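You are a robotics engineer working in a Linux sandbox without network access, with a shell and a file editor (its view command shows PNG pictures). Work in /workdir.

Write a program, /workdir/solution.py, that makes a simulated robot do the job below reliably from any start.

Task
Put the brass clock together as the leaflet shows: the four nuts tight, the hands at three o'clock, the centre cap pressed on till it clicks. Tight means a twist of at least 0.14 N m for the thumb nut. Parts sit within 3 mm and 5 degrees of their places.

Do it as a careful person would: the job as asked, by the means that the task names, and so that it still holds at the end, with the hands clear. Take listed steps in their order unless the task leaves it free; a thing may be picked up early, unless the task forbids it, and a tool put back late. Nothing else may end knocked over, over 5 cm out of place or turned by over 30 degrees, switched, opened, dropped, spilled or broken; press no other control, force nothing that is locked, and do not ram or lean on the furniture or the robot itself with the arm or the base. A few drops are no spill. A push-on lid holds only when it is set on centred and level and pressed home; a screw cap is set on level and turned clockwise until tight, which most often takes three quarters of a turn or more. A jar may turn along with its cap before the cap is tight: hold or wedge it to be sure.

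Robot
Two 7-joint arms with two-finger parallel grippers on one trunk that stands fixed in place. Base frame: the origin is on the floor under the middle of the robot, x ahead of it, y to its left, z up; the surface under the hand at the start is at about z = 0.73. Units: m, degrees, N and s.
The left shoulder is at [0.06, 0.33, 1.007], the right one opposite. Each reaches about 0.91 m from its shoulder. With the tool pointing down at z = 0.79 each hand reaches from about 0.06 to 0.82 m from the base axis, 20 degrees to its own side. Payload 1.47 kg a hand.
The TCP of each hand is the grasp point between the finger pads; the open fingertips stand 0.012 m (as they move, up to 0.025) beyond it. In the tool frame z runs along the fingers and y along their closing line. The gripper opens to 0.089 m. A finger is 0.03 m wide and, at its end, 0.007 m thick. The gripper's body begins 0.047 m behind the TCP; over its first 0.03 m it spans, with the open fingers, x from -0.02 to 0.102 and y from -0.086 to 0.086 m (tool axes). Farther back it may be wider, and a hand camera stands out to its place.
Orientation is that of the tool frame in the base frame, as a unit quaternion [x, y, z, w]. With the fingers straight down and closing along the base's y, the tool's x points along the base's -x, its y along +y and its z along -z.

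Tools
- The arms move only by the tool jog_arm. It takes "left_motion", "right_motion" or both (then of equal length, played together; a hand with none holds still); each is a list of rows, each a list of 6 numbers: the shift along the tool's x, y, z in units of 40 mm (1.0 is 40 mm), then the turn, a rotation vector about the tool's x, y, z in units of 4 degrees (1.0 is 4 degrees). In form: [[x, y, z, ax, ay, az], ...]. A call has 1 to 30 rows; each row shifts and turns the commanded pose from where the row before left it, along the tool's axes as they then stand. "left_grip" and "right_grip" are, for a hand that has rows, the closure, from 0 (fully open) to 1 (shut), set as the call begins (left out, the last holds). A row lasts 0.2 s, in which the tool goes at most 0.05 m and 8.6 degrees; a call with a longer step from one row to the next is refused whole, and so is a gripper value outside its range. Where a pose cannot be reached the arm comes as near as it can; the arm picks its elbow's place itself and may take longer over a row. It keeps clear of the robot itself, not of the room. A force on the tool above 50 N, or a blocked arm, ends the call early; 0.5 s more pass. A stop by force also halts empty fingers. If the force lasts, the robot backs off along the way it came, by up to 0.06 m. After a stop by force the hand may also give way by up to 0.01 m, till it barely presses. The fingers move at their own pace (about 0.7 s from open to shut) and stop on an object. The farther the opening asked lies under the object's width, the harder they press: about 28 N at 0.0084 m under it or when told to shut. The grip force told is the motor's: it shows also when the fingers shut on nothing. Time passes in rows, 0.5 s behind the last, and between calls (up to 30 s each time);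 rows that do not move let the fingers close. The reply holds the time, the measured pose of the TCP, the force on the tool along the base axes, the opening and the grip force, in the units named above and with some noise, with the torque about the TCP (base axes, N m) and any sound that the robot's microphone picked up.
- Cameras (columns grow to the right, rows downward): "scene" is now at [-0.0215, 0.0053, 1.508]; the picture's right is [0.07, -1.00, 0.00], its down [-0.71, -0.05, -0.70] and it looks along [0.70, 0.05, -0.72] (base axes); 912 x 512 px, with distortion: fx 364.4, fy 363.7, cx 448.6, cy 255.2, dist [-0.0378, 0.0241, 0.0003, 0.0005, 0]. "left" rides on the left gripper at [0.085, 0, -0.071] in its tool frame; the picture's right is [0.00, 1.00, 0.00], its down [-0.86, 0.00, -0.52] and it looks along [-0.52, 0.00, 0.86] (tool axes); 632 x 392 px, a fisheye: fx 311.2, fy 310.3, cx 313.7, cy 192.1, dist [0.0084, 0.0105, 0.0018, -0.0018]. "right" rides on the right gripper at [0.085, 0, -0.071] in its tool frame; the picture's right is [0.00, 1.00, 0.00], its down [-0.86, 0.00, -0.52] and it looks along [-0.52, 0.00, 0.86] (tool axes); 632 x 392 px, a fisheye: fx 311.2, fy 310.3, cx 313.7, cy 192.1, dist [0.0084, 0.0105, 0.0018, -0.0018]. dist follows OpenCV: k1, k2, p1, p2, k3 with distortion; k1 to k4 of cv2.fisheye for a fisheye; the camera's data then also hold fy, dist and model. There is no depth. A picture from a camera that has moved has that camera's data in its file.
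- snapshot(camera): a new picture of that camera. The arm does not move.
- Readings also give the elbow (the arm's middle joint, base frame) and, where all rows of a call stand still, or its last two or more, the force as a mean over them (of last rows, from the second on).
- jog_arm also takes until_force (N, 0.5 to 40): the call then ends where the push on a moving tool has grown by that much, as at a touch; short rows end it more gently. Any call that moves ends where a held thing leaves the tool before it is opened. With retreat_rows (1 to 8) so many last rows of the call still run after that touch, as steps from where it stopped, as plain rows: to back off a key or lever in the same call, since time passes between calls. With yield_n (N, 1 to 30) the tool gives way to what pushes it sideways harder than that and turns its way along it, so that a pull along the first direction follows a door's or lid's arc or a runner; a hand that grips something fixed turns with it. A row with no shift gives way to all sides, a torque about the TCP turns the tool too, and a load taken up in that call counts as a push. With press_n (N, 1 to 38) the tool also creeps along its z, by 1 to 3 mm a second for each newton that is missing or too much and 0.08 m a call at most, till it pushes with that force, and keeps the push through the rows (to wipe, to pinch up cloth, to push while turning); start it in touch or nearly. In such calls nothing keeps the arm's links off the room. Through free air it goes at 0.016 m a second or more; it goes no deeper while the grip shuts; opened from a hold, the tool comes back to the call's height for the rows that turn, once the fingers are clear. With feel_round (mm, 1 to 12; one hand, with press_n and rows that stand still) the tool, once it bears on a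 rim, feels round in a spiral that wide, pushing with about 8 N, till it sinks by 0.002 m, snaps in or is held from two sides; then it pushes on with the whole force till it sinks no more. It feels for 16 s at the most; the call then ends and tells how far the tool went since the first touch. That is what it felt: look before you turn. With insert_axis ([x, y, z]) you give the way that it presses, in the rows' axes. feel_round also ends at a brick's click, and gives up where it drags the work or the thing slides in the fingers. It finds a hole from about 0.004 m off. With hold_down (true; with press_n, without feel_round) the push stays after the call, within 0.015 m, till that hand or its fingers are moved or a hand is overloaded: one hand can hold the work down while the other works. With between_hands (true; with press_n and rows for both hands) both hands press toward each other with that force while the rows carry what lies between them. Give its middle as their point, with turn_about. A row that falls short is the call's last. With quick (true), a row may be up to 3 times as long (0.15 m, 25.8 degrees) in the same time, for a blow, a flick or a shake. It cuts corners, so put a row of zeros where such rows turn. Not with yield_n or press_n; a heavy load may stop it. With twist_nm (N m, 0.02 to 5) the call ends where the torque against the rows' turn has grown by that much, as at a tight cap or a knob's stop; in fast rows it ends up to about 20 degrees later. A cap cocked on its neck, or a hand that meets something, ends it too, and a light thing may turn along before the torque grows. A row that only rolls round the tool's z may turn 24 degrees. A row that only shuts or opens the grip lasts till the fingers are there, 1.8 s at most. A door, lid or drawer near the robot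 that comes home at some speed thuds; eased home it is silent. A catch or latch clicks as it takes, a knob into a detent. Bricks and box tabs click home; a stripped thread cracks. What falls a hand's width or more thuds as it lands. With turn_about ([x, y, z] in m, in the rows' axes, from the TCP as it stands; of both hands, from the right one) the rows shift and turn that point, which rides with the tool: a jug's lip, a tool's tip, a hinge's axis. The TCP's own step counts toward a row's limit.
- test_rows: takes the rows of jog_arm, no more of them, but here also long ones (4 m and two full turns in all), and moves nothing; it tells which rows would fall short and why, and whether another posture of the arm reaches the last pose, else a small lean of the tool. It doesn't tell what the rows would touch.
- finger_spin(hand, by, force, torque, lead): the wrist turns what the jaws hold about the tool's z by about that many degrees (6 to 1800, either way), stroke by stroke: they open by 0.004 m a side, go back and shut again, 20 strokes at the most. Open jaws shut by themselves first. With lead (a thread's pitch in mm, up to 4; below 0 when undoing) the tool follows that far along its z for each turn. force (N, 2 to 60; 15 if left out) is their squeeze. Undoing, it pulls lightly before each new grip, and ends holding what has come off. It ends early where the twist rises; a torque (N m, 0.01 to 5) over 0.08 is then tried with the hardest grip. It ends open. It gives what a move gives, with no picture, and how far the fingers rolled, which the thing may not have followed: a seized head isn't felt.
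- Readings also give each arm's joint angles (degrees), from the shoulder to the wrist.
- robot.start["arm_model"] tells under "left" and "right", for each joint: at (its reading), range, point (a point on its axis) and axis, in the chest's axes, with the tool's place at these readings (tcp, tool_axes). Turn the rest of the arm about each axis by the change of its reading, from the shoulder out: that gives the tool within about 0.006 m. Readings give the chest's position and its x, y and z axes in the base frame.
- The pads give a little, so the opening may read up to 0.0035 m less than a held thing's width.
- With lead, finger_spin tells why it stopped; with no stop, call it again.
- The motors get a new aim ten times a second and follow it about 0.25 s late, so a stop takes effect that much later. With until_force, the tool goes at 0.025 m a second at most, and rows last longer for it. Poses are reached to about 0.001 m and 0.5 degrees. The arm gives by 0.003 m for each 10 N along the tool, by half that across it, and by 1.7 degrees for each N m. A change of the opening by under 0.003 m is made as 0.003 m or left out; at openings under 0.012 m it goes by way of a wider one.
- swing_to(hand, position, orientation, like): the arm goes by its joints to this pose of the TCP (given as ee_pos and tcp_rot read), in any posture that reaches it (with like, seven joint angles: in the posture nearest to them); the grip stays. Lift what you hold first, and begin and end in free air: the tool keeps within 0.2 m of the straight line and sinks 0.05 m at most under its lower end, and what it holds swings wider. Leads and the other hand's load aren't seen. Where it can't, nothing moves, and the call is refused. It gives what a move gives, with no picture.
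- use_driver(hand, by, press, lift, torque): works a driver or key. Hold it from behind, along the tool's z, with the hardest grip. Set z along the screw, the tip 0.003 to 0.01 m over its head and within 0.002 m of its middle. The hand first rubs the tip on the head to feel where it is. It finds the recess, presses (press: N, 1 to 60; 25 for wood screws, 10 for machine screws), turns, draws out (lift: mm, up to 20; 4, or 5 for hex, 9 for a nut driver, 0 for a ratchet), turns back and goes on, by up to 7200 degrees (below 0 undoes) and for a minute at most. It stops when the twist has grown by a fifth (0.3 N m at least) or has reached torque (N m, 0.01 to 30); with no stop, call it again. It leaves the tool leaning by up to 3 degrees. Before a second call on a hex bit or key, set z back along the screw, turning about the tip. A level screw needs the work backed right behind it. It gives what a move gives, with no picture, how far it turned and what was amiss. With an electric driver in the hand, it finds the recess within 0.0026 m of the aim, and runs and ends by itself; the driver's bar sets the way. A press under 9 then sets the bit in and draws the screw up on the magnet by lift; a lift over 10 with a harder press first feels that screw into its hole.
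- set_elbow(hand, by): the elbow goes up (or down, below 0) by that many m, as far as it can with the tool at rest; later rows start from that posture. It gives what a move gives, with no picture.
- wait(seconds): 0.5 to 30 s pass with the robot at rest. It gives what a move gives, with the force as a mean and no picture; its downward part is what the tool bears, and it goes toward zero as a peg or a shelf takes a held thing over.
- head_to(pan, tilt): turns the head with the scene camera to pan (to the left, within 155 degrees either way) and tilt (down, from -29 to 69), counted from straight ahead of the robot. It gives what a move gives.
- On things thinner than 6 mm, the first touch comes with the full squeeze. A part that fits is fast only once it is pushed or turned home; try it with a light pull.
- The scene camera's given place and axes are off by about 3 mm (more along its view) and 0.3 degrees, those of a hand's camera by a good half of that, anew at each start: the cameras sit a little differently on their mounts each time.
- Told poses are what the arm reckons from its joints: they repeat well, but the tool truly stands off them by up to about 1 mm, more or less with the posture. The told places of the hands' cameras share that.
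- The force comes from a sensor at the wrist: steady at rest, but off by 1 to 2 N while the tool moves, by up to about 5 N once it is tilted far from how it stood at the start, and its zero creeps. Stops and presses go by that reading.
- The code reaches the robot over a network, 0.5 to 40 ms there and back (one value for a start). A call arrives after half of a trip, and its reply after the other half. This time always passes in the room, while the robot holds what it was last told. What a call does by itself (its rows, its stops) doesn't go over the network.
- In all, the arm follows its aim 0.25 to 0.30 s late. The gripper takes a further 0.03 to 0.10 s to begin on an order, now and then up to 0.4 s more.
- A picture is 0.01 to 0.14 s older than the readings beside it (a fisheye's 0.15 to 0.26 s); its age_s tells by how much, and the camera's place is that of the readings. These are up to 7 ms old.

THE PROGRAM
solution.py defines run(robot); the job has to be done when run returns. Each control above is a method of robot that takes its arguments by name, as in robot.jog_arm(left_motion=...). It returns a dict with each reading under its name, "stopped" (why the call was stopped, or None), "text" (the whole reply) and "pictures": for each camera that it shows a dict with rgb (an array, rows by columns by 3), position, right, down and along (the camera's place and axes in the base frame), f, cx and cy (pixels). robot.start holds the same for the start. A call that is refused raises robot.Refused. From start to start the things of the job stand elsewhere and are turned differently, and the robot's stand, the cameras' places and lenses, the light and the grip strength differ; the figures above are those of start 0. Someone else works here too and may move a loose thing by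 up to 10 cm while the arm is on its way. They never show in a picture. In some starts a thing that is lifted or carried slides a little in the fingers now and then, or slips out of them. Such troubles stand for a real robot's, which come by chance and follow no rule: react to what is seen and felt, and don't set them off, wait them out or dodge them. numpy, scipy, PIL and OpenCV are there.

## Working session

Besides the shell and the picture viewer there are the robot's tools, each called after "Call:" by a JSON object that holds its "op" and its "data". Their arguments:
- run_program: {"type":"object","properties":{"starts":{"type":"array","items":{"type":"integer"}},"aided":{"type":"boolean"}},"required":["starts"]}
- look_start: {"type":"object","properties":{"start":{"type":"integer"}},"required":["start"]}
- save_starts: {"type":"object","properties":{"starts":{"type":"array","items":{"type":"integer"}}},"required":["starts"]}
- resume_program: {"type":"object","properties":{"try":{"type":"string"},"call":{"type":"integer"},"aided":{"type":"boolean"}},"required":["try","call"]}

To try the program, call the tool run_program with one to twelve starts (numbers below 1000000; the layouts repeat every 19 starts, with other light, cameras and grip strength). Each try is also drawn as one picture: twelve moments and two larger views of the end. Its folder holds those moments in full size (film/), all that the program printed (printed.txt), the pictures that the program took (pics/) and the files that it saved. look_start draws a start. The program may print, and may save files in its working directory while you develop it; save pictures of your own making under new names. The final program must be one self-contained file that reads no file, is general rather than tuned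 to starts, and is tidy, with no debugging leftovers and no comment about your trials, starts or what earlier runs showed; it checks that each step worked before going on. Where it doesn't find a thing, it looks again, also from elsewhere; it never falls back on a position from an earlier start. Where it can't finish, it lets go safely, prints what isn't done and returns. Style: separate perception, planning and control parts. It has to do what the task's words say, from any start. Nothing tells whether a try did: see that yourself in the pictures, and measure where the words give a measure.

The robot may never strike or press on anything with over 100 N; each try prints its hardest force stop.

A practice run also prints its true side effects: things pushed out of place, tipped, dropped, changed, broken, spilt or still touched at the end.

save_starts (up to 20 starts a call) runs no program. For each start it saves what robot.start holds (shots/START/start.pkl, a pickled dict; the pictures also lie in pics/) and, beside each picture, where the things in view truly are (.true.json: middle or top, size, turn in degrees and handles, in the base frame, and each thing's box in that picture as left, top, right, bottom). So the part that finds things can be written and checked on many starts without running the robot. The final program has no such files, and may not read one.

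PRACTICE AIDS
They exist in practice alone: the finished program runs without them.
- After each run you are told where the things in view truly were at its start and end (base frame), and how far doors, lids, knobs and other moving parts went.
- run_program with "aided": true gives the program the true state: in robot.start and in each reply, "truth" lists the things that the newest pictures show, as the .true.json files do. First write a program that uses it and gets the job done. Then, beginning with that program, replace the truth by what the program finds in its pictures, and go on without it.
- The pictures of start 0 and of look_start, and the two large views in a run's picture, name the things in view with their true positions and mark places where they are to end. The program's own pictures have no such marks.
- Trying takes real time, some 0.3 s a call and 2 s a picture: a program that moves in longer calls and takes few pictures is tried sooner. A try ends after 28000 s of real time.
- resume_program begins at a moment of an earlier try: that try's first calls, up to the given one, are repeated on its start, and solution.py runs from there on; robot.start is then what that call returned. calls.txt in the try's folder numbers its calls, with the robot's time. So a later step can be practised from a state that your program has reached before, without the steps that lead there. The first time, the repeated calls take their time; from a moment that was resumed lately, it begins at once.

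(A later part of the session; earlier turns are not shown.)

```bash
cd /workdir && cat dev/src/f_control.py
```

```text
# =============================================================================
# Control
# =============================================================================

GIVE = 0.7                        # mm for each N by which a pressing tool stays behind its aim


class Setback(Exception):
    """A step went wrong in a way that a fresh try may mend."""


class Missing(Setback):
    """A thing is not where it was thought to be."""

    def __init__(self, thing):
        super().__init__(f"the {thing.name} is not where it was")
        self.thing = thing


class Arm:
    """One arm.

    `pose` is where the tool is; rows are counted from `aim`, where it is held to be.
    `wound` is how far the wrist's last joint is turned clockwise.
    """
    USUAL_JOINTS = [0, 0, 0, 100, 0, 45, 0]

    def __init__(self, robot, side):
        self.robot, self.side, self.clicks = robot, side, 0
        self.note(robot.start)
        self.aim, self.commanded_axes = self.read.copy(), self.read[:3, :3]
        self.mounts = [inverse(self.read) @ told_pose(robot.start["pictures"][side])]
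        self.fix, self.calibrated = np.eye(4), False

    def note(self, reply):
        self.reply = reply
        self.read = frame(Rotation.from_quat(reply[self.side + "_tcp_rot"]).as_matrix(),
                          1000 * np.array(reply[self.side + "_ee_pos"]))
        self.opening = 1000 * reply[self.side + "_grip_width"]
        self.wound = reply[self.side + "_joint angles"][-1] * (1 if self.side == "right" else -1)
        self.force = np.array(reply[self.side + "_force"])
        self.clicks += bool(re.search(r"heard:.*(snap|click)", reply["text"]))

    @property
    def pose(self):
        return frame(self.aim[:3, :3], self.read[:3, 3])

    @property
    def wrist_roll(self):
        """The tool's roll from the arm's plane, counted past half a turn where the wrist is wound that far."""
        return wrap(wrist_roll(self.side, self.aim) + self.wound) - self.wound

    @property
    def mount(self):
        samples = np.array(self.mounts)
        return frame(Rotation.from_matrix(samples[:, :3, :3]).mean().as_matrix(), samples[:, :3, 3].mean(0))

    def trust_reading(self, tolerance=0.8):
        """Takes the measured pose as the aim, after a move that did not end where it was sent."""
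        if norm(turn_vector(self.read[:3, :3] @ self.aim[:3, :3].T)) >= tolerance:
            self.aim, self.commanded_axes = self.read.copy(), self.read[:3, :3]
        self.aim = self.pose

    def follow(self, poses, opening=None, **options):
        """Plays one row for each pose.  Gives the reason if the call was stopped."""
        rows, aim, axes = [], self.aim, self.commanded_axes
        for pose in poses:
            change = pose[:3, :3] @ aim[:3, :3].T
            rows.append([*axes.T @ (pose - aim)[:3, 3] / 40, *axes.T @ turn_vector(change) / 4])
            aim, axes = pose, Rotation.from_matrix(change @ axes).as_matrix()
        options[self.side + "_motion"] = np.round(rows, 6).tolist()
        if opening is not None:
            options[self.side + "_grip"] = float(np.clip(1 - opening / FULL_OPENING, 0, 1))
        self.note(self.robot.jog_arm(**options))
        self.aim, self.commanded_axes, stopped = aim, axes, self.reply["stopped"] or ""
        if stopped or norm((self.read - self.aim)[:3, 3]) > 5:
            self.trust_reading(0.0 if "now the measured one" in stopped else 0.8)
        if "left the tool" in stopped:
            raise Setback(f"what the {self.side} hand held has slipped out")
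        return stopped

    def move(self, target, opening=None, pace=30.0):
        """Goes straight to the target through free air, easing in and out; `pace` is the mean step a row."""
        start, shoulder = self.aim, SHOULDERS[self.side]
        sweep = (wrist_roll(self.side, target) - self.wrist_roll
                 + wrap(bearing(target[:3, 3] - shoulder) - bearing(start[:3, 3] - shoulder)))
        tilt = turn_vector(turn(-sweep * UP) @ target[:3, :3] @ start[:3, :3].T)
        count = int(max(norm((target - start)[:3, 3]) / pace, (abs(sweep) + norm(tilt)) / 5.3)) + 2
        shares = np.arange(1, count + 1) / count
        poses = [frame(turn(share * sweep * UP) @ turn(share * tilt) @ start[:3, :3],
                       start[:3, 3] + share * (target - start)[:3, 3]) for share in shares ** 2 * (3 - 2 * shares)]
        for first in range(0, count, 30):
            if self.follow(poses[first:first + 30], opening):
                raise Setback(f"the {self.side} arm was stopped: {self.reply['stopped']}")
            if norm((self.pose - poses[:first + 30][-1])[:3, 3]) > 8:
                raise Setback(f"the {self.side} arm fell short of its target")

    def swing(self, target):
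        """Goes to the target by the joints, into the arm's usual posture."""
        self.note(self.robot.swing_to(hand=self.side, position=(target[:3, 3] / 1000).tolist(), like=self.USUAL_JOINTS,
                                      orientation=Rotation.from_matrix(target[:3, :3]).as_quat().tolist()))
        self.aim, self.commanded_axes = target, target[:3, :3]
        self.trust_reading()

    def home_in(self, target, drop):
        """Comes down on the target from `drop` over it in short steps, taking out the arm's error at each."""
        for gain, share in ((0.8, 1.0), (0.7, 0.5), (0.5, 0.0)):
            self.move(shifted(target, share * drop * UP), pace=6.0)
            self.learn_bias(gain)

    def learn_bias(self, gain):
        self.aim = shifted(self.aim, gain * (self.pose - self.aim)[:3, 3])

    def roll(self, angle, **options):
        """Turns the tool clockwise about its own axis.  Gives the reason if it was stopped."""
        start, count = self.aim, int(abs(angle) / 23) + 1
        stopped = self.follow([start @ upright(0, 0, 0, angle * step / count) for step in range(1, count + 1)], **options)
        if "press_n" in options:
            self.aim = at_height(self.aim, self.read[2, 3])
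        return stopped

    def press(self, rows, **options):
        """Presses downward for so many still rows; the aim is then where the tool would go if nothing held it."""
        self.follow([self.aim] * rows, **options)
        self.aim = at_height(self.aim, self.read[2, 3] - GIVE * max(0.0, self.force[2]))

    def push(self, force):
        """Presses with that force for a moment, and comes back."""
        start = self.aim
        self.press(14, press_n=force)
        note("    push", force, (self.read - start)[:3, 3], self.force, self.reply["stopped"])  #dev
        self.move(start, pace=6.0)

    def feel_round(self, radius):
        """Feels round under a light push for the way in, sinks as far as it goes, and eases off."""
        self.press(2, press_n=6.0, feel_round=radius, insert_axis=(self.commanded_axes.T @ -UP).tolist())
        self.aim = at_height(self.pose, self.aim[2, 3])
        self.follow([self.pose])

    def held_fast(self):
        """Tells by a light pull whether what the jaws hold is fast."""
        start, push = self.aim, max(0.0, self.force[2])
        fast = self.follow([shifted(start, z * UP) for z in np.arange(1, 6 + GIVE * push)], until_force=push + 2.5)
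        self.aim = at_height(start, self.read[2, 3])
        return bool(fast) and self.read[2, 3] < start[2, 3] + 2.5

    def spin_home(self, angle, torque, lead):
        """Turns a nut on, stroke by stroke.  Gives the reason if that ended early."""
        self.note(self.robot.finger_spin(hand=self.side, by=angle, torque=torque, lead=lead))
        self.trust_reading(0.0)
        return self.reply["stopped"] or ""

    def feel_down(self, heights, force=3.0):
        """Sinks through the heights, one a row, till something pushes back.  Tells whether it did."""
        line = self.aim
        for first in range(0, len(heights), 30):
            if self.follow([at_height(line, z) for z in heights[first:first + 30]], until_force=force):
                self.aim = at_height(line, self.read[2, 3])
                return True
        return False

    def set_jaws(self, opening):
        self.follow([self.aim], opening)

    def rest(self, seconds=0.5):
        self.note(self.robot.wait(seconds=seconds))

    def look(self):
        """A picture by the hand's camera, once the arm is still."""
        self.rest()
        picture = self.robot.snapshot(camera=self.side)["pictures"][self.side]
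        if not self.calibrated:
            self.mounts.append(inverse(self.read) @ told_pose(picture))
        tool = told_pose(picture) @ inverse(self.mount)
        self.read = frame(tool[:3, :3], (tool + self.read)[:3, 3] / 2)
        self.aim = frame(tool[:3, :3], self.aim[:3, 3])
        view = View(picture, self.read, self.mount, self.fix, self.opening)
        dev_view(self, picture, view)  #dev
        return view


class Rig:
    """Both arms, and how they get about over the bench."""
    RESTING = {"left": frame(tool_axes(0), [500, 360, 960]), "right": frame(tool_axes(0), [500, -360, 960])}

    def __init__(self, robot, bench):
        self.bench, self.arms = bench, {side: Arm(robot, side) for side in SHOULDERS}

    def held_by(self, arm):
        return next(iter(self.bench.riders(arm)), None)

    def load_of(self, arm):
        part = self.held_by(arm)
        return part and (part.shape, part.place)

    def arm_over(self, thing):
        """The arm that is over the thing, or None."""
        return next((arm for arm in self.arms.values() if gap(arm.pose, thing.pose) < 60), None)

    def clicks(self):
        return sum(arm.clicks for arm in self.arms.values())

    def get_ready(self):
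        for arm in self.arms.values():
            arm.swing(self.RESTING[arm.side])

    def rise(self, arm):
        height = travel_height(arm.aim, self.load_of(arm))
        if arm.aim[2, 3] < height - 2:
            arm.move(at_height(arm.aim, height), pace=15.0)

    def withdraw(self, arm):
        resting = self.RESTING[arm.side]
        if norm((arm.aim - resting)[:3, 3]) > 10:
            self.rise(arm)
            arm.move(resting)
            arm.swing(resting)

    def travel(self, arm, target, opening=None):
        """Brings the arm over everything to the target, with the other arm out of its way."""
        for other in self.arms.values():
            if other is not arm:
                self.withdraw(other)
        self.rise(arm)
        if self.held_by(arm):
            arm.move(target, pace=20.0)
        else:
            arm.move(target, opening)

    def look(self, arm):
        view = arm.look()
        view.load = self.load_of(arm)
        return view

    def look_at(self, arm, axes, point, opening=None, off_fingers=17.0):
        """A view of the point from just over everything, by a tool with those axes."""
        height = travel_height(frame(axes, 0), self.load_of(arm))
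        self.travel(arm, within_reach(arm.side, viewing_pose(axes, point, height, off_fingers)), opening)
        return self.look(arm)

    def look_ahead(self, arm, spot):
        """A wide view of the table ahead of the spot."""
        tool = frame(tool_axes(0, 42), spot)
        self.travel(arm, at_height(tool, max(spot[2], travel_height(tool, self.load_of(arm)))), FULL_OPENING)
        return self.look(arm)

    def reach_down(self, arm, tool, opening, top):
        """Brings the open jaws down to the tool pose, round a thing whose top is at that height."""
        arm.move(at_height(tool, arm.aim[2, 3]), opening)
        clear = max(top, tool[2, 3] - 20) + overhang(tool) + 3
        arm.home_in(at_height(tool, clear), min(10.0, arm.aim[2, 3] - clear))
        if arm.feel_down(descent(clear, tool[2, 3], [tool[2, 3]], 2.5)) and arm.pose[2, 3] > tool[2, 3] + 1.5:
            raise Setback("the fingers met something on their way down")
```

```bash
cd /workdir && sed -n 1,300p dev/src/g_job.py
```

```text
# =============================================================================
# The job: finding things, handling them, and the leaflet's steps
# =============================================================================

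# The least share of a thing's edges that must be borne out for it to count as seen:
GLIMPSED = 0.3                    # from afar, or half hidden
FOUND = 0.45                      # among other parts
CLEAR = 0.55                      # by itself, from close over it

NUT_TORQUE = 0.2                  # N m
TRIES = 10


class Lookout:
    """Finds the things and keeps the bench's picture of them true."""
    SURVEY_SPOTS = (("left", (560, 80, 970)), ("left", (550, 300, 970)), ("right", (560, -250, 970)))

    def __init__(self, rig):
        self.rig, self.bench, self.overviews = rig, rig.bench, 0

    def overview(self):
        """Pictures that together show the whole table; from other spots each time."""
        shift = ([0, 0, 0], [-50, -40, 0], [-50, 40, 0])[self.overviews % 3]
        self.overviews += 1
        views = [self.rig.look_ahead(self.rig.arms[side], np.add(spot, shift)) for side, spot in self.SURVEY_SPOTS]
        self.bench.table = TableTop(views)
        return views

    def survey(self):
        """Looks over the whole table and finds every loose thing on it."""
        bench, views, taken = self.bench, self.overview(), []
        for thing in (*bench.trays, bench.clock, bench.front, bench.dial, bench.cap):
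            level, riders = thing.pose[2, 3], bench.riders(thing)
            fit = locate(thing, riders, views, np.r_[BENCH_MIDDLE, level], BENCH_RADIUS, free_places(bench.table, thing, taken))
            note("survey", thing.name, fit)  #dev
            if fit.support < GLIMPSED:
                raise Setback(f"the {thing.name} is not to be seen")
            thing.put(at_height(fit.pose, level))
            if thing is bench.front:
                bench.stand.put(thing.pose)
                riders = [bench.stand]
            taken += [footprint(found) for found in (thing, *riders)]

    def find(self, thing):
        """Looks for a thing that is not where it was: twice near there, and after that all over the table."""
        bench, tray = self.bench, thing.carrier
        thing.misses.append(thing.pose)
        last_seen = thing.misses[0][:3, 3]
        views = self.overview()
        views.append(self.rig.look_ahead(self.rig.arms[best_placed(last_seen)],
                                         [np.clip(last_seen[0] - 130, 440, 640), last_seen[1], 910]))
        if tray in bench.trays:
            fit = self.seek(tray, views, tray.pose[:3, 3], 130)
            if fit.support > CLEAR and gap(fit.pose, tray.pose) > 6:
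                return tray.put(fit.pose)
        middle, span = (last_seen[:2], 130) if len(thing.misses) < 3 else (BENCH_MIDDLE, BENCH_RADIUS)
        surfaces = [(None, TABLE_Z + thing.base)]
        if thing is bench.front:
            surfaces.append((None, bench.stand.pose[2, 3]))
        elif thing in bench.parts:
            surfaces += [(tray, tray.pose[2, 3]) for tray in bench.trays]
        fits = [(self.seek(thing, views, np.r_[middle, level], span, tray), tray) for tray, level in surfaces]
        fit, tray = max(fits, key=lambda entry: entry[0].support)
        note("find", thing.name, *[f for f, _ in fits], "was", thing.pose)  #dev
        doubtful = thing.fallen or fit.support < CLEAR or len(thing.misses) > 1
        if doubtful and thing in bench.may_topple and self.find_fallen(thing, max(CLEAR, fit.support - 0.1)):
            return
        if fit.support > (CLEAR if thing in bench.parts else GLIMPSED):
            thing.put(fit.pose, tray)
            thing.fallen = False

    def find_fallen(self, part, least_support):
        """Looks for a part that may have fallen over.  Tells whether it was seen with that support."""
        last_seen, tries = part.misses[0][:3, 3], len(part.misses)
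        fit = self.examine(part, last_seen + (tries > 2) * 150 * heading(90 * tries), 150)
        if fit.support > GLIMPSED:
            fit = self.examine(part, part.shape.middle(fit.pose), 25)
        if fit.support <= least_support:
            return False
        pose, level = fit.pose, self.bench.level_at(part.shape.middle(fit.pose))
        part.fallen = tilt_of(pose) > 8
        if part.shape is PILLAR and tilt_of(pose) > 60:
            # Its ends look alike, and it falls away from its foot.
            pose = min(pose, pose @ frame(turn([0, 180, 0]), PILLAR.top * UP), key=partial(gap, part.misses[0]))
        cloud = apply(pose, part.shape.cloud)
        sunk = np.percentile(self.bench.level_at(cloud) - cloud[:, 2], 98) - 1
        part.put(shifted(pose, np.clip(sunk, 0, 3) * UP) if part.fallen else upright(*pose[:2, 3], level, yaw_of(pose)))
        return True

    def examine(self, part, point, span):
        """The likeliest pose, at any tilt, of a part within the span of the point, by views from three sides."""
        bench, arm = self.bench, self.rig.arms[best_placed(point)]
        ahead, point = bearing(point - SHOULDERS[arm.side]), np.r_[point[:2], TABLE_Z + 20]
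        views = [self.rig.look_at(arm, tool_axes(ahead + yaw, lean), point, FULL_OPENING, off_fingers).shadeless()
                 for yaw, lean, off_fingers in ((-70, 0, 25), (70, 0, 25), (0, 35, 18))]
        others = bench.near(point, span + 100, but=[part, bench.stand])
        free = free_places(bench.table, part, [footprint(other) for other in bench.parts if other is not part])
        fits = [fit for level in (TABLE_Z, TABLE_Z + TRAY_HEIGHT, TABLE_Z + BACK_HEIGHT)
                for fit in locate_fallen(part, views, np.r_[point[:2], level], span,
                                         lambda points: free(points) & (bench.level_at(points) == level), others)]
        fit = likeliest_fallen(part, fits, views, others) if fits else Fit(part.pose, 0.0, 0)
        note("  examined", part.name, fit, "middle", part.shape.middle(fit.pose), "heading %.0f" % bearing(fit.pose[:3, 2]))  #dev
        return fit

    def seek(self, thing, views, centre, span, tray=None):
        """The likeliest place for the thing on a tray, or on the table, that no other thing takes up."""
        bench, riders = self.bench, self.bench.riders(thing)
        own = [thing, tray, *riders] + [bench.stand] * (thing is bench.front)
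        taken = [footprint(other) for other in bench.things if other not in own and not isinstance(other.carrier, Arm)]
        taken += [pose[None, :2, 3] for pose in thing.misses[1:]]
        fit = locate(thing, riders, views, centre, span, free_places(bench.table, thing, taken, tray))
        return replace(fit, pose=at_height(fit.pose, centre[2]))

    def calibrate(self, side):
        """Finds how the camera sits on the hand, by rolling it over the back plate."""
        arm, clock, views = self.rig.arms[side], self.bench.clock, []
        for lean in (0, 6, 12, 18, 24, 30):
            axes = tool_axes(bearing(clock.pose[:3, 3] - SHOULDERS[side]), lean)
            tool = frame(axes, clock.pose[:3, 3] + axes[:, 2] * (SAFE_Z + 30 - clock.pose[2, 3]) / axes[2, 2])
            if spare_reach(side, tool) > 5:
                break
        self.rig.travel(arm, tool, FULL_OPENING)
        for roll in (120, -240, 120):
            arm.roll(roll)
            views.append(arm.look())
        for view in views:
            view.tool = view.told @ inverse(arm.mount)
        fix, fits = calibrate(views, clock)
        note("calibrated", side, fix[:3, 3], turn_vector(fix), *fits)  #dev
        if min(fit.support for fit in fits) < FOUND:
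            raise Missing(clock)
        arm.fix, arm.calibrated = fix, True
        clock.put(fits[-1].pose)

    def find_clock(self, views):
        """Measures the clock's pose in the views, the newest last."""
        bench, clock = self.bench, self.bench.clock
        marks = [part for part in (bench.front, bench.dial) if part.carrier is clock]
        others = bench.fitted(but=marks)
        whole = replace(clock, shape=Shape(Placed(BACK_PLATE, np.eye(4)), *(Placed(part.shape, part.place) for part in marks)))
        fit = sight(whole, views[-1], 12, others)
        if len(views) > 1 and gap(fit.pose, clock.pose) < 2:
            fit = refine(whole.shape, at_height(fit.pose, clock.pose[2, 3]), views, level_freedom(clock, 0.4), others, reaches=(1.5,))
            fit = refine(whole.shape, fit.pose, views[-1:], [1, 1, 0, 0, 0, 1], others, reaches=(1.5,))
        note("  clock", fit, (fit.pose - clock.pose)[:3, 3])  #dev
        if fit.support < FOUND:
            raise Missing(clock)
        clock.put(upright(*fit.pose[:2, 3], TABLE_Z + BACK_HEIGHT, yaw_of(fit.pose)))
        clock.misses.clear()

    def views_of(self, part, yaws=(0, 45, -45)):
        """Views of a part on the clock, from one side after another; the clock's pose is renewed with each."""
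        for yaw in yaws:
            if yaw is None:
                view = self.rig.look(self.rig.arm_over(part))
            else:
                arm = self.rig.arm_over(part) or self.rig.arms[best_placed(part.pose[:3, 3])]
                view = self.rig.look_at(arm, tool_axes(yaw), part.pose[:3, 3], FULL_OPENING)
            self.find_clock([view])
            yield view

    def check_seat(self, part, allowance=4.5):
        """Makes sure that the part is on its pin, and no higher over its seat than the allowance."""
        for view in self.views_of(part, [None] * bool(self.rig.arm_over(part)) + [0, 45, -45]):
            fit = sight_on_seat(part, view, self.bench.fitted(but=[part]))
            note("  seated", fit.support, fit.count, inverse(part.pose) @ fit.pose)  #dev
            if fit.support > GLIMPSED and abs(fit.pose[2, 3] - part.pose[2, 3]) < allowance:
                return
        raise Missing(part)

    def measure_turns(self, parts, yaws):
        """Measures how far the parts are turned on their pins."""
        for view in self.views_of(parts[0], yaws):
            fits = [sight_turn(part, view, self.bench.fitted(but=[part])) for part in parts]
            for part, fit in zip(parts, fits):  #dev
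                note("  turn", part.name, fit.support, fit.count, inverse(self.bench.seat_of(part)) @ fit.pose)  #dev
            if min(fit.support for fit in fits) > FOUND:
                for part, fit in zip(parts, fits):
                    part.place = upright(*part.seat[:3, 3], yaw_of(inverse(self.bench.clock.pose) @ fit.pose))
                return
        raise Setback(f"the {parts[0].name} is not to be seen")

    def follow_in_jaws(self, part, view):
        """Follows a held part that has slid."""
        arm = part.carrier
        part.put(arm.pose @ inverse(view.tool) @ sight_in_jaws(part, view).pose, arm)


class Handler:
    """Takes things, carries them and sets them down."""

    def __init__(self, rig, lookout):
        self.rig, self.bench, self.lookout = rig, rig.bench, lookout

    def take(self, part, plan):
        """Picks the part up as planned."""
        if plan is None:
            raise Setback(f"no arm can carry the {part.name}")
        arm, others, tool = self.rig.arms[plan.side], self.bench.surroundings(part), part.pose @ plan.grasp
        resting, axes = part.pose[2, 3], tool_axes(bearing(tool[:3, 0]), max(0.0, lean_of(tool)))
        overhead = self.rig.look_at(arm, axes, part.shape.middle(part.pose), plan.opening + 20, 17 + part.shape.radius / 8)
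        fit = sight(part, overhead, 12, others)
        note("take", part.name, plan.side, "yaw %.0f lean %.0f" % (bearing(tool[:3, 0]), lean_of(tool)), fit, (fit.pose - part.pose)[:3, 3])  #dev
        if fit.support < (FOUND if part.fallen else CLEAR):
            raise Missing(part)
        part.put(at_height(fit.pose, resting), part.carrier)
        part.misses.clear()
        tool = part.pose @ plan.grasp
        self.rig.reach_down(arm, tool, plan.opening, apply(part.pose, part.shape.cloud)[:, 2].max())
        arm.set_jaws(0)
        gripped = arm.look()
        fit = sight(part, gripped, 6, others)
        if not part.fallen:
            fit = refine(part.shape, at_height(fit.pose, (fit.pose[2, 3] + resting) / 2), [gripped],
                         [1, 1, 0, 0, 0, part.keyed], others, reaches=(1.5,))
        note("  gripped", "w %.1f" % arm.opening, "off", apply(inverse(tool), arm.pose[:3, 3]), "F", arm.force, fit, "moved", (fit.pose - part.pose)[:3, 3])  #dev
        part.origin, part.girth, part.clarity = (part.carrier, part.place), plan.width, fit.support
        if not part.is_held_by(arm.opening) or fit.support < GLIMPSED:
            raise Missing(part)
        arm.aim = arm.pose
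        part.put(fit.pose, arm)
        note("  in hand", apply(part.place, [0, 0, part.grip.height]), "plan", apply(inverse(plan.grasp), [0, 0, part.grip.height]))  #dev

    def lift(self, arm):
        """Draws a held part slowly off its peg, then up over everything."""
        if arm.aim[2, 3] < SAFE_Z:
            arm.move(shifted(arm.aim, 30 * UP), pace=6.0)
        self.rig.rise(arm)

    def let_go(self, arm, part, pose, carrier):
        part.put(pose, carrier)
        arm.set_jaws(part.release_opening)
        arm.move(shifted(arm.aim, (part.grip.depth + part.shape.top - part.grip.height + 8) * UP), pace=8.0)
        self.rig.rise(arm)

    def set_on_table(self, part, goal):
        arm, tool = part.carrier, goal @ inverse(part.place)
        arm.move(shifted(tool, min(12.0, arm.aim[2, 3] - tool[2, 3]) * UP), pace=15.0)
        arm.feel_down(np.arange(arm.aim[2, 3] - 1, tool[2, 3] - 8, -1.0))
        note("  set down", (arm.pose - tool)[:3, 3], arm.force, "lean %.0f" % lean_of(tool), goal)  #dev
        self.let_go(arm, part, goal, None)

    def put_aside(self, part, avoid, sides=tuple(SHOULDERS)):
        """Carries the part to a bare spot on the table, clear of the points to avoid and in reach of one of those arms."""
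        if isinstance(part.carrier, Arm):
            goal = plan_setting_down(self.bench, part, avoid)
            if goal is None:
                raise Setback(f"there is no room for the {part.name}")
        else:
            spots = islice(plan_parking(self.bench, part, avoid, sides), 0, 60, 5)
            plan = next(filter(None, (plan_transfer(self.bench, part, spot) for spot in spots)), None)
            self.take(part, plan)
            goal = plan.goal
        note("park", goal)  #dev
        arm, tool = part.carrier, goal @ inverse(part.place)
        self.lift(arm)
        self.rig.travel(arm, at_height(tool, travel_height(tool, self.rig.load_of(arm))))
        self.set_on_table(part, goal)

    def empty_hands(self, but=None):
        for part in map(self.rig.held_by, self.rig.arms.values()):
            if part not in (None, but):
                self.put_aside(part, footprint(self.bench.clock))

    def pick_up(self, part):
        """Takes a fallen part; first its neighbours, one by one, where they leave the jaws no room."""
        middle = part.shape.middle(part.pose)[:2]
        distances = {other: norm(footprint(other) - middle).min() for other in self.bench.parts
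                     if other.carrier in self.bench.trays and other is not part}
        plan = plan_pick_up(self.bench, part)
        for other in sorted(distances, key=distances.get):
            if plan is None and distances[other] < 55:
                self.put_aside(other, np.r_[footprint(self.bench.clock), circle(*middle, 0, 60)[0][:, :2]])
                plan = plan_pick_up(self.bench, part)
        self.take(part, plan)

    def stand_up(self, part):
        """Sets a fallen part on the table, as nearly upright as the wrist can turn it in one go."""
        self.empty_hands(but=part)
        if not isinstance(part.carrier, Arm):
            self.pick_up(part)
        self.put_aside(part, footprint(self.bench.clock))
        part.fallen = tilt_of(part.pose) > 1
        if part.fallen:
            raise Missing(part)

    def fetch(self, part):
        """Takes the part so that it can go on its seat; by way of the table, if neither arm reaches both ends."""
        bench, seat = self.bench, self.bench.seat_of(part)
        leans = (0,) if part in bench.nuts else None
        plan = plan_transfer(bench, part, seat, leans)
        if plan is None:
            self.put_aside(part, footprint(bench.clock), [best_placed(seat[:3, 3])])
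            plan = plan_transfer(bench, part, seat, leans)
        self.take(part, plan)
        part.seat = inverse(bench.clock.pose) @ plan.goal

    def bring_to_pin(self, part):
        """Brings the part to just over its pin, and lines the two up by sight."""
        if part.fallen:
```

```bash
cd /workdir && sed -n 300,600p dev/src/g_job.py; cat dev/devaid.py
```

```text
        if part.fallen:
            self.stand_up(part)
        if not isinstance(part.carrier, Arm):
            self.fetch(part)
        arm, seat = part.carrier, self.bench.seat_of(part)
        self.lift(arm)
        views = [self.rig.look_at(arm, (seat @ inverse(part.place))[:3, :3], apply(seat, [0, 0, part.gates[0] / 2]))]
        tool = self.line_up(part, views)
        arm.move(at_height(tool, arm.aim[2, 3]), pace=15.0)
        arm.move(shifted(tool, min(part.gates[0] + 12, arm.aim[2, 3] - tool[2, 3]) * UP), pace=10.0)
        tool = self.line_up(part, views + [self.rig.look(arm)])
        arm.home_in(shifted(tool, (part.gates[0] + 2.5) * UP), 7.0)

    def line_up(self, part, views):
        """The tool's pose with the held part on its seat, as the views show the two."""
        self.lookout.follow_in_jaws(part, views[-1])
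        views[-1].load = self.rig.load_of(part.carrier)
        self.lookout.find_clock(views)
        return tool_for(part, self.bench.seat_of(part))

    def height_left(self, part):
        return part.pose[2, 3] - self.bench.seat_of(part)[2, 3]

    def sink(self, part, force):
        """Lowers the held part till it is pushed back with that force.  Gives its height over the seat."""
        arm = part.carrier
        floor = arm.pose[2, 3] - self.height_left(part)
        arm.feel_down(descent(arm.aim[2, 3], floor - 2 - force / 2, [floor + gate for gate in (0, *part.gates)]), force)
        note("  sink", force, (part.pose - self.bench.seat_of(part))[:3, 3], "F", arm.force)  #dev
        return self.height_left(part)

    def lower_on(self, part):
        """Lowers the held part to its seat: lightly, then firmly, and where it has caught, feeling round."""
        slack = np.clip(min(part.gates) - 1.5, 1.5, 5.0)
        for radius in (2.5, 2.5, 4.0, None):
            if self.sink(part, 3.0) < 1.5 or self.sink(part, 8.0) < slack:
                return
            self.lookout.follow_in_jaws(part, self.rig.look(part.carrier))
            if self.height_left(part) < slack:
                return
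            if radius:
                part.carrier.feel_round(radius)
                note("  FEEL", (part.pose - self.bench.seat_of(part))[:3, 3], part.carrier.force)  #dev
        raise Setback(f"the {part.name} does not go on")

    def start_thread(self, nut):
        """Turns the held nut back on its stud, then forward under a light push, till the thread has taken."""
        arm = nut.carrier
        for number in range(4):
            if self.sink(nut, 3.0) > THREAD_LENGTH + 1 and self.sink(nut, 8.0) > THREAD_LENGTH + 1 and number:
                arm.feel_round(2.5)
            arm.roll(-155 - arm.wound)
            start = arm.aim  #dev
            jammed = arm.roll(310, twist_nm=0.1, press_n=4)
            fast = not jammed and arm.held_fast()
            note("  thread", jammed, fast, (arm.pose - start)[:3, 3], arm.force, arm.wound)  #dev
            if fast:
                return
            arm.roll(-155 - arm.wound)
            arm.move(shifted(arm.aim, 2 * UP))
            arm.roll(-arm.wound)
        raise Setback(f"the thread of {nut.name} does not take")

    def run_down(self, arm, height, opening):
        """Spins the nut between the jaws home.  Tells whether it bore the torque, with the fingers clear of the plate."""
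        for _ in range(6):
            stopped = arm.spin_home(1080, NUT_TORQUE, THREAD_PITCH)
            note("  spin", arm.pose[2, 3] - height, arm.force, arm.wound, arm.opening, arm.reply["text"].split("\n")[-3:])  #dev
            if arm.pose[2, 3] < height - 3:
                arm.set_jaws(opening)
                arm.move(at_height(arm.aim, height + 1))
            elif "torque" in stopped:
                return True
        return False

    def stand_over(self, part, tools, opening):
        """Chooses among tool poses in the part's frame, and looks there.  Gives the arm and the pose."""
        stance = plan_stance([part.pose @ tool for tool in tools], opening, self.bench.near(part.pose[:3, 3], 130, but=[part]))
        if stance is None:
            raise Setback(f"no arm reaches the {part.name}")
        arm, tool = self.rig.arms[stance[0]], inverse(part.pose) @ stance[1]
        self.lookout.find_clock([self.rig.look_at(arm, stance[1][:3, :3], part.pose[:3, 3], opening + 20)])
        return arm, part.pose @ tool

    def lead(self, part):
        """Turns a part on its pin to where it should point: the anchor held by its tube, a hand loosely by its blade."""
        handle, loose = part.handle, part in self.bench.hands
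        arm, tool = self.stand_over(part, [grasp_pose(handle, spot, lean) for spot in handle.spots for lean in handle.leans], 20)
        self.rig.reach_down(arm, tool, 20, part.pose[2, 3] + (2 if loose else part.shape.top))
        arm.set_jaws(handle.width + 1.2 if loose else 0)
        swing = yaw_of(inverse(part.place) @ part.seat)
        swing += 0.8 * np.sign(swing) * loose
        arm.follow([nudged(arm.aim, [0, 0, 0, 0, 0, share * swing], part.pose)
                    for share in np.linspace(0, 1, int(abs(swing) / 2) + 3)], until_force=4.0)
        note("  led", swing, arm.opening, arm.force, arm.reply["stopped"])  #dev
        arm.set_jaws(handle.width + 8)
        part.place = part.seat
        self.rig.rise(arm)

    def free_hands(self):
        """After a setback: lifts both hands clear.  Gives a part that has slipped out and must be sought, if any."""
        sought = None
        for arm in self.rig.arms.values():
            arm.rest()
            arm.trust_reading()
            part = self.rig.held_by(arm)
            if part is not None and not part.is_held_by(arm.opening):
                note("LOST", part.name, part.pose)  #dev
                sought = None if self.guess_fall(part) else part
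                arm.look()  #dev
            elif part is self.bench.clock:
                self.set_on_table(part, upright(*part.pose[:2, 3], TABLE_Z + part.base, yaw_of(part.pose)))
            if self.rig.held_by(arm) is None and arm.aim[2, 3] < SAFE_Z + 20:
                arm.set_jaws(min(arm.opening + JAW_ROOM, FULL_OPENING))
            self.lift(arm)
        return sought

    def guess_fall(self, part):
        """Reckons where a part that slipped out has come down.  Tells whether it is likely back on a peg or on its pin."""
        lost = part.pose
        part.carrier, part.place = part.origin
        if part.seat is not None and gap(lost, self.bench.seat_of(part)) < 4:
            part.carrier, part.place = self.bench.clock, part.seat
            return True
        if gap(lost, part.pose) > 20:
            part.put(upright(*lost[:2, 3], TABLE_Z + part.base, yaw_of(lost)))
        elif lost[2, 3] < part.pose[2, 3] + 45 or part not in self.bench.may_topple:
            return True
        part.fallen = part in self.bench.may_topple
        return False


class Clockmaker:
    """The leaflet's steps.  Each checks its outcome, and may be begun anew after a setback."""

    def __init__(self, robot):
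        self.robot, self.bench = robot, Bench()
        self.rig = Rig(robot, self.bench)
        self.lookout = Lookout(self.rig)
        self.handler = Handler(self.rig, self.lookout)
        self.clicks_before_cap = 0

    def bring_clock_near(self):
        """Moves the back plate to where both arms reach all of it; first the cap, if that lies in the way."""
        bench, clock = self.bench, self.bench.clock
        way = plan_work_spot(bench)
        note("way", *way)  #dev
        if not way:
            return
        poses = [pose for a, b in zip([clock.pose] + way, way) for pose in between(a, b)]
        if isinstance(bench.cap.carrier, Arm) or clock_clearance(poses, footprint(bench.cap)) < 22:
            self.handler.put_aside(bench.cap, np.concatenate([apply(pose, BACK_PLATE.cloud)[::5, :2] for pose in poses]))
        self.handler.take(clock, plan_transfer(bench, clock, way[-1]))
        for pose in [clock.pose] + way:
            clock.carrier.move(shifted(pose, 4 * UP) @ inverse(clock.place), pace=10.0)
        self.handler.set_on_table(clock, way[-1])

    def put_on(self, part):
        if part.carrier is not self.bench.clock:
            self.handler.bring_to_pin(part)
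            self.handler.lower_on(part)
            self.handler.let_go(part.carrier, part, self.bench.seat_of(part), self.bench.clock)
        self.lookout.check_seat(part)

    def screw_on(self, nut):
        handler, clock, opening = self.handler, self.bench.clock, nut.release_opening
        grasps = [grasp_pose(nut.grip, spot, 0) for spot in nut.grip.spots]
        height = (self.bench.seat_of(nut) @ grasps[0])[2, 3]
        if nut.carrier is clock:
            self.lookout.check_seat(nut, THREAD_LENGTH + 4)
            arm, tool = handler.stand_over(nut, grasps, opening)
            self.rig.reach_down(arm, shifted(tool, 3 * UP), opening, nut.pose[2, 3] + NUT.top + THREAD_LENGTH)
        else:
            handler.bring_to_pin(nut)
            handler.start_thread(nut)
            arm = nut.carrier
            nut.put(self.bench.seat_of(nut), clock)
            arm.set_jaws(opening)
            arm.move(at_height(arm.aim, height + THREAD_LENGTH - 1.5))
        tight = handler.run_down(arm, height, opening)
        arm.set_jaws(opening)
        arm.roll(-arm.wound)
        handler.let_go(arm, nut, nut.pose, clock)
        if not tight:
            raise Setback(f"{nut.name} has not come tight")
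        self.lookout.check_seat(nut)

    def point(self, parts, yaws):
        """Looks at parts that turn on their pins, and leads one that is off till all point as they should."""
        for allowance in np.linspace(1.7, 3.1, 8):
            self.lookout.measure_turns(parts, yaws)
            astray = [part for part in parts if abs(yaw_of(inverse(part.seat) @ part.place)) > allowance]
            if not astray:
                return
            self.handler.lead(astray[0])
        raise Setback(f"the {astray[0].name} does not stay as it is set")

    def press_cap_on(self):
        """Sets the cap on, and presses on its top with the shut fingertips, harder each time, till it clicks."""
        cap = self.bench.cap
        if cap.carrier is not self.bench.clock:
            self.clicks_before_cap = self.rig.clicks()
        self.put_on(cap)
        tools = [frame(tool_axes(yaw), (CAP_HEIGHT + fingertip(0)) * UP) for yaw in range(-180, 180, 15)]
        arm, tool = self.handler.stand_over(cap, tools, 0)
        arm.move(at_height(tool, arm.aim[2, 3]), 0)
        arm.home_in(shifted(tool, 8 * UP), 5.0)
        touched = arm.feel_down(np.arange(tool[2, 3] + 7, tool[2, 3] - 8, -1.0))
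        note("  cap top", touched, (arm.pose - tool)[:3, 3])  #dev
        for force in (15, 25, 32, 38):
            if touched and self.rig.clicks() == self.clicks_before_cap:
                arm.push(force)
        arm.move(shifted(arm.aim, 20 * UP), pace=8.0)
        if self.rig.clicks() == self.clicks_before_cap:
            raise Setback("the cap has not clicked")

    def clear_away(self):
        """Sets down whatever is still held and takes both hands away from the clock."""
        self.handler.free_hands()
        self.handler.empty_hands()
        for arm in self.rig.arms.values():
            self.rig.withdraw(arm)

    def steps(self):
        bench = self.bench

        def fitting(*parts):
            return [(f"put on the {part.name}", partial(self.put_on, part)) for part in parts]

        set_hands = partial(self.point, bench.hands, (-45, 0, 45))
        return [("get the arms ready", self.rig.get_ready),
                ("find the parts", self.lookout.survey),
                ("calibrate the left camera", partial(self.lookout.calibrate, "left")),
                ("bring the back plate near", self.bring_clock_near),
                ("calibrate the right camera", partial(self.lookout.calibrate, "right")),
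                *fitting(*bench.wheels, *bench.pillars),
                ("set the anchor straight", partial(self.point, [bench.anchor], (0, 45, -45))),
                *fitting(bench.front),
                *((f"screw on {nut.name}", partial(self.screw_on, nut)) for nut in bench.nuts),
                *fitting(bench.dial, bench.hour_wheel, *bench.hands),
                ("set the hands to three o'clock", set_hands),
                ("press the cap on", self.press_cap_on),
                ("check the hands", set_hands)]

    def attempt(self, step):
        """Does the step, mending what goes wrong.  Tells whether it was done."""
        trouble = None
        for _ in range(TRIES):
            try:
                if trouble is not None:
                    sought = self.handler.free_hands() or getattr(trouble, "thing", None)
                    if sought is not None:
                        self.lookout.find(sought)
                step()
                return True
            except (Setback, self.robot.Refused) as error:
                trouble = error
                print("Setback:", error)
                note("SETBACK", error)  #dev
        return False


def run(robot):
    robot = DevRobot(robot)  #dev
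    maker = Clockmaker(robot)
    dev_restore(maker)  #dev
    undone = maker.steps()
    undone = dev_steps(maker, undone)  #dev
    try:
        while undone and maker.attempt(undone[0][1]):
            undone.pop(0)
    finally:
        cleared = maker.attempt(maker.clear_away)
        names = [name for name, _ in undone] + ["take the hands away"] * (not cleared)
        print("Not done: " + "; ".join(names) if names else "The clock is together.")
        note("END", names[:1])  #dev
# ---- development aids (not in the final program) ----
import pickle, base64, time as _time
np.set_printoptions(suppress=True, linewidth=200, precision=2)
DEV = {"calls": 0, "done": [], "views": 0, "t": 0.0}
class DevStop(Exception): pass
class DevRobot:
    def __init__(self, robot):
        self._r = robot; self.start = robot.start; self.Refused = robot.Refused
        if DEV_STATE:
            fake = dict(position=[0, 0, 0], right=[1, 0, 0], down=[0, 1, 0], along=[0, 0, 1])
            self.start = dict(robot.wait(seconds=0.5), pictures={"left": fake, "right": fake})
    def __getattr__(self, name):
        def call(**kw):
            DEV["calls"] += 1
            r = getattr(self._r, name)(**kw)
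            DEV["t"] = r.get("time_s", DEV["t"])
            if r.get("truth"): DEV["truth"] = r["truth"]
            log = open("log.txt", "a"); log.write("%d %s %s\n   %s\n" % (DEV["calls"], name, {k: (len(v) if k.endswith("motion") else v) for k, v in kw.items()}, _brief(r["text"]))); log.close()
            for word in ("heard",):
                if word in r["text"]: note("  SOUND", [l for l in r["text"].split("\n") if word in l][0][:120])
            return r
        return call
def _brief(text):
    return " | ".join(l for l in text.split("\n") if not any(w in l for w in ("elbow:", "chest", "head pan", "truth", "allow a turn")))[:1500]
def _fmt(a):
    if isinstance(a, Fit): return "%s s%.2f n%d" % (_fmt(a.pose), a.support, a.count)
    if isinstance(a, np.ndarray) and a.shape == (4, 4): return "(%.2f %.2f %.2f yaw %.2f%s)" % (*a[:3, 3], yaw_of(a), " tilt %.1f" % tilt_of(a) if tilt_of(a) > 0.05 else "")
    if isinstance(a, np.ndarray): return "[" + " ".join("%.2f" % x for x in a.ravel()) + "]"
    if isinstance(a, float): return "%.2f" % a
    return str(a)
def note(*a):
    with open("notes.txt", "a") as f: f.write("c%d v%d " % (DEV["calls"], DEV["views"] - 1) + " ".join(_fmt(x) for x in a) + "\n")
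def _things(maker):
    return {t.name: (getattr(t.carrier, "name", None) or getattr(t.carrier, "side", None), t.place) for t in maker.bench.things}
def dev_view(arm, picture, view):
    meta = {k: v for k, v in picture.items() if k != "rgb"}
    maker = DEV["maker"]
    pickle.dump({"meta": meta, "call": DEV["calls"], "side": arm.side, "tool": view.tool, "mount": arm.mount, "fix": view.fix, "opening": view.opening,
                 "things": _things(maker), "poses": {t.name: t.pose for t in maker.bench.things}, "truth": DEV.get("truth"), "png": cv2.imencode(".png", picture["rgb"])[1]}, open("v%03d.pkl" % DEV["views"], "wb"))
    DEV["views"] += 1
def _key(name): return re.sub(r"^(put on the|screw on) ", "", name).replace(" ", "_")
def dev_steps(maker, steps):
    def wrapped(name, step):
        def call():
            step(); dev_done(maker, name)
        return call
    steps = [(n, wrapped(n, s)) for n, s in steps if n not in DEV["done"] and _key(n) not in DEV_SKIP]
    names = [_key(n) for n, _ in steps]
    return steps[:names.index(DEV_UNTIL) + 1] if DEV_UNTIL in names else steps
def dev_done(maker, name):
    DEV["done"].append(name)
    note("== done", name, "t=%.0f" % DEV["t"])
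    state = {"dev": {k: DEV[k] for k in ("calls", "done", "views")}, "things": _things(maker), "seats": {t.name: t.seat for t in maker.bench.things}, "table": maker.bench.table.maps if maker.bench.table else None,
             "arms": {s: {k: v for k, v in vars(a).items() if k not in ("robot", "reply")} for s, a in maker.rig.arms.items()}}
    pickle.dump(state, open("state_%s.pkl" % _key(name), "wb"))
def dev_restore(maker):
    DEV["maker"] = maker
    attempt = maker.attempt
    def guarded(step):
        try: return attempt(step)
        except Exception:
            import traceback; note("CRASH", traceback.format_exc()); raise
    maker.attempt = guarded
    if not DEV_STATE: return
    import zlib
    state = pickle.loads(zlib.decompress(base64.b64decode(DEV_STATE)))
    DEV.update(state["dev"]); DEV["calls"] += 1
    named = {t.name: t for t in maker.bench.things}; named.update(maker.rig.arms); named[None] = None
    for n, (c, p) in state["things"].items(): named[n].carrier, named[n].place = named[c], squared_up(p)
    if state["table"]: maker.bench.table = TableTop.__new__(TableTop); maker.bench.table.maps = state["table"]
    for s, v in state["arms"].items(): vars(maker.rig.arms[s]).update(v)
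    for n, p in state.get("seats", {}).items(): named[n].seat = p
```

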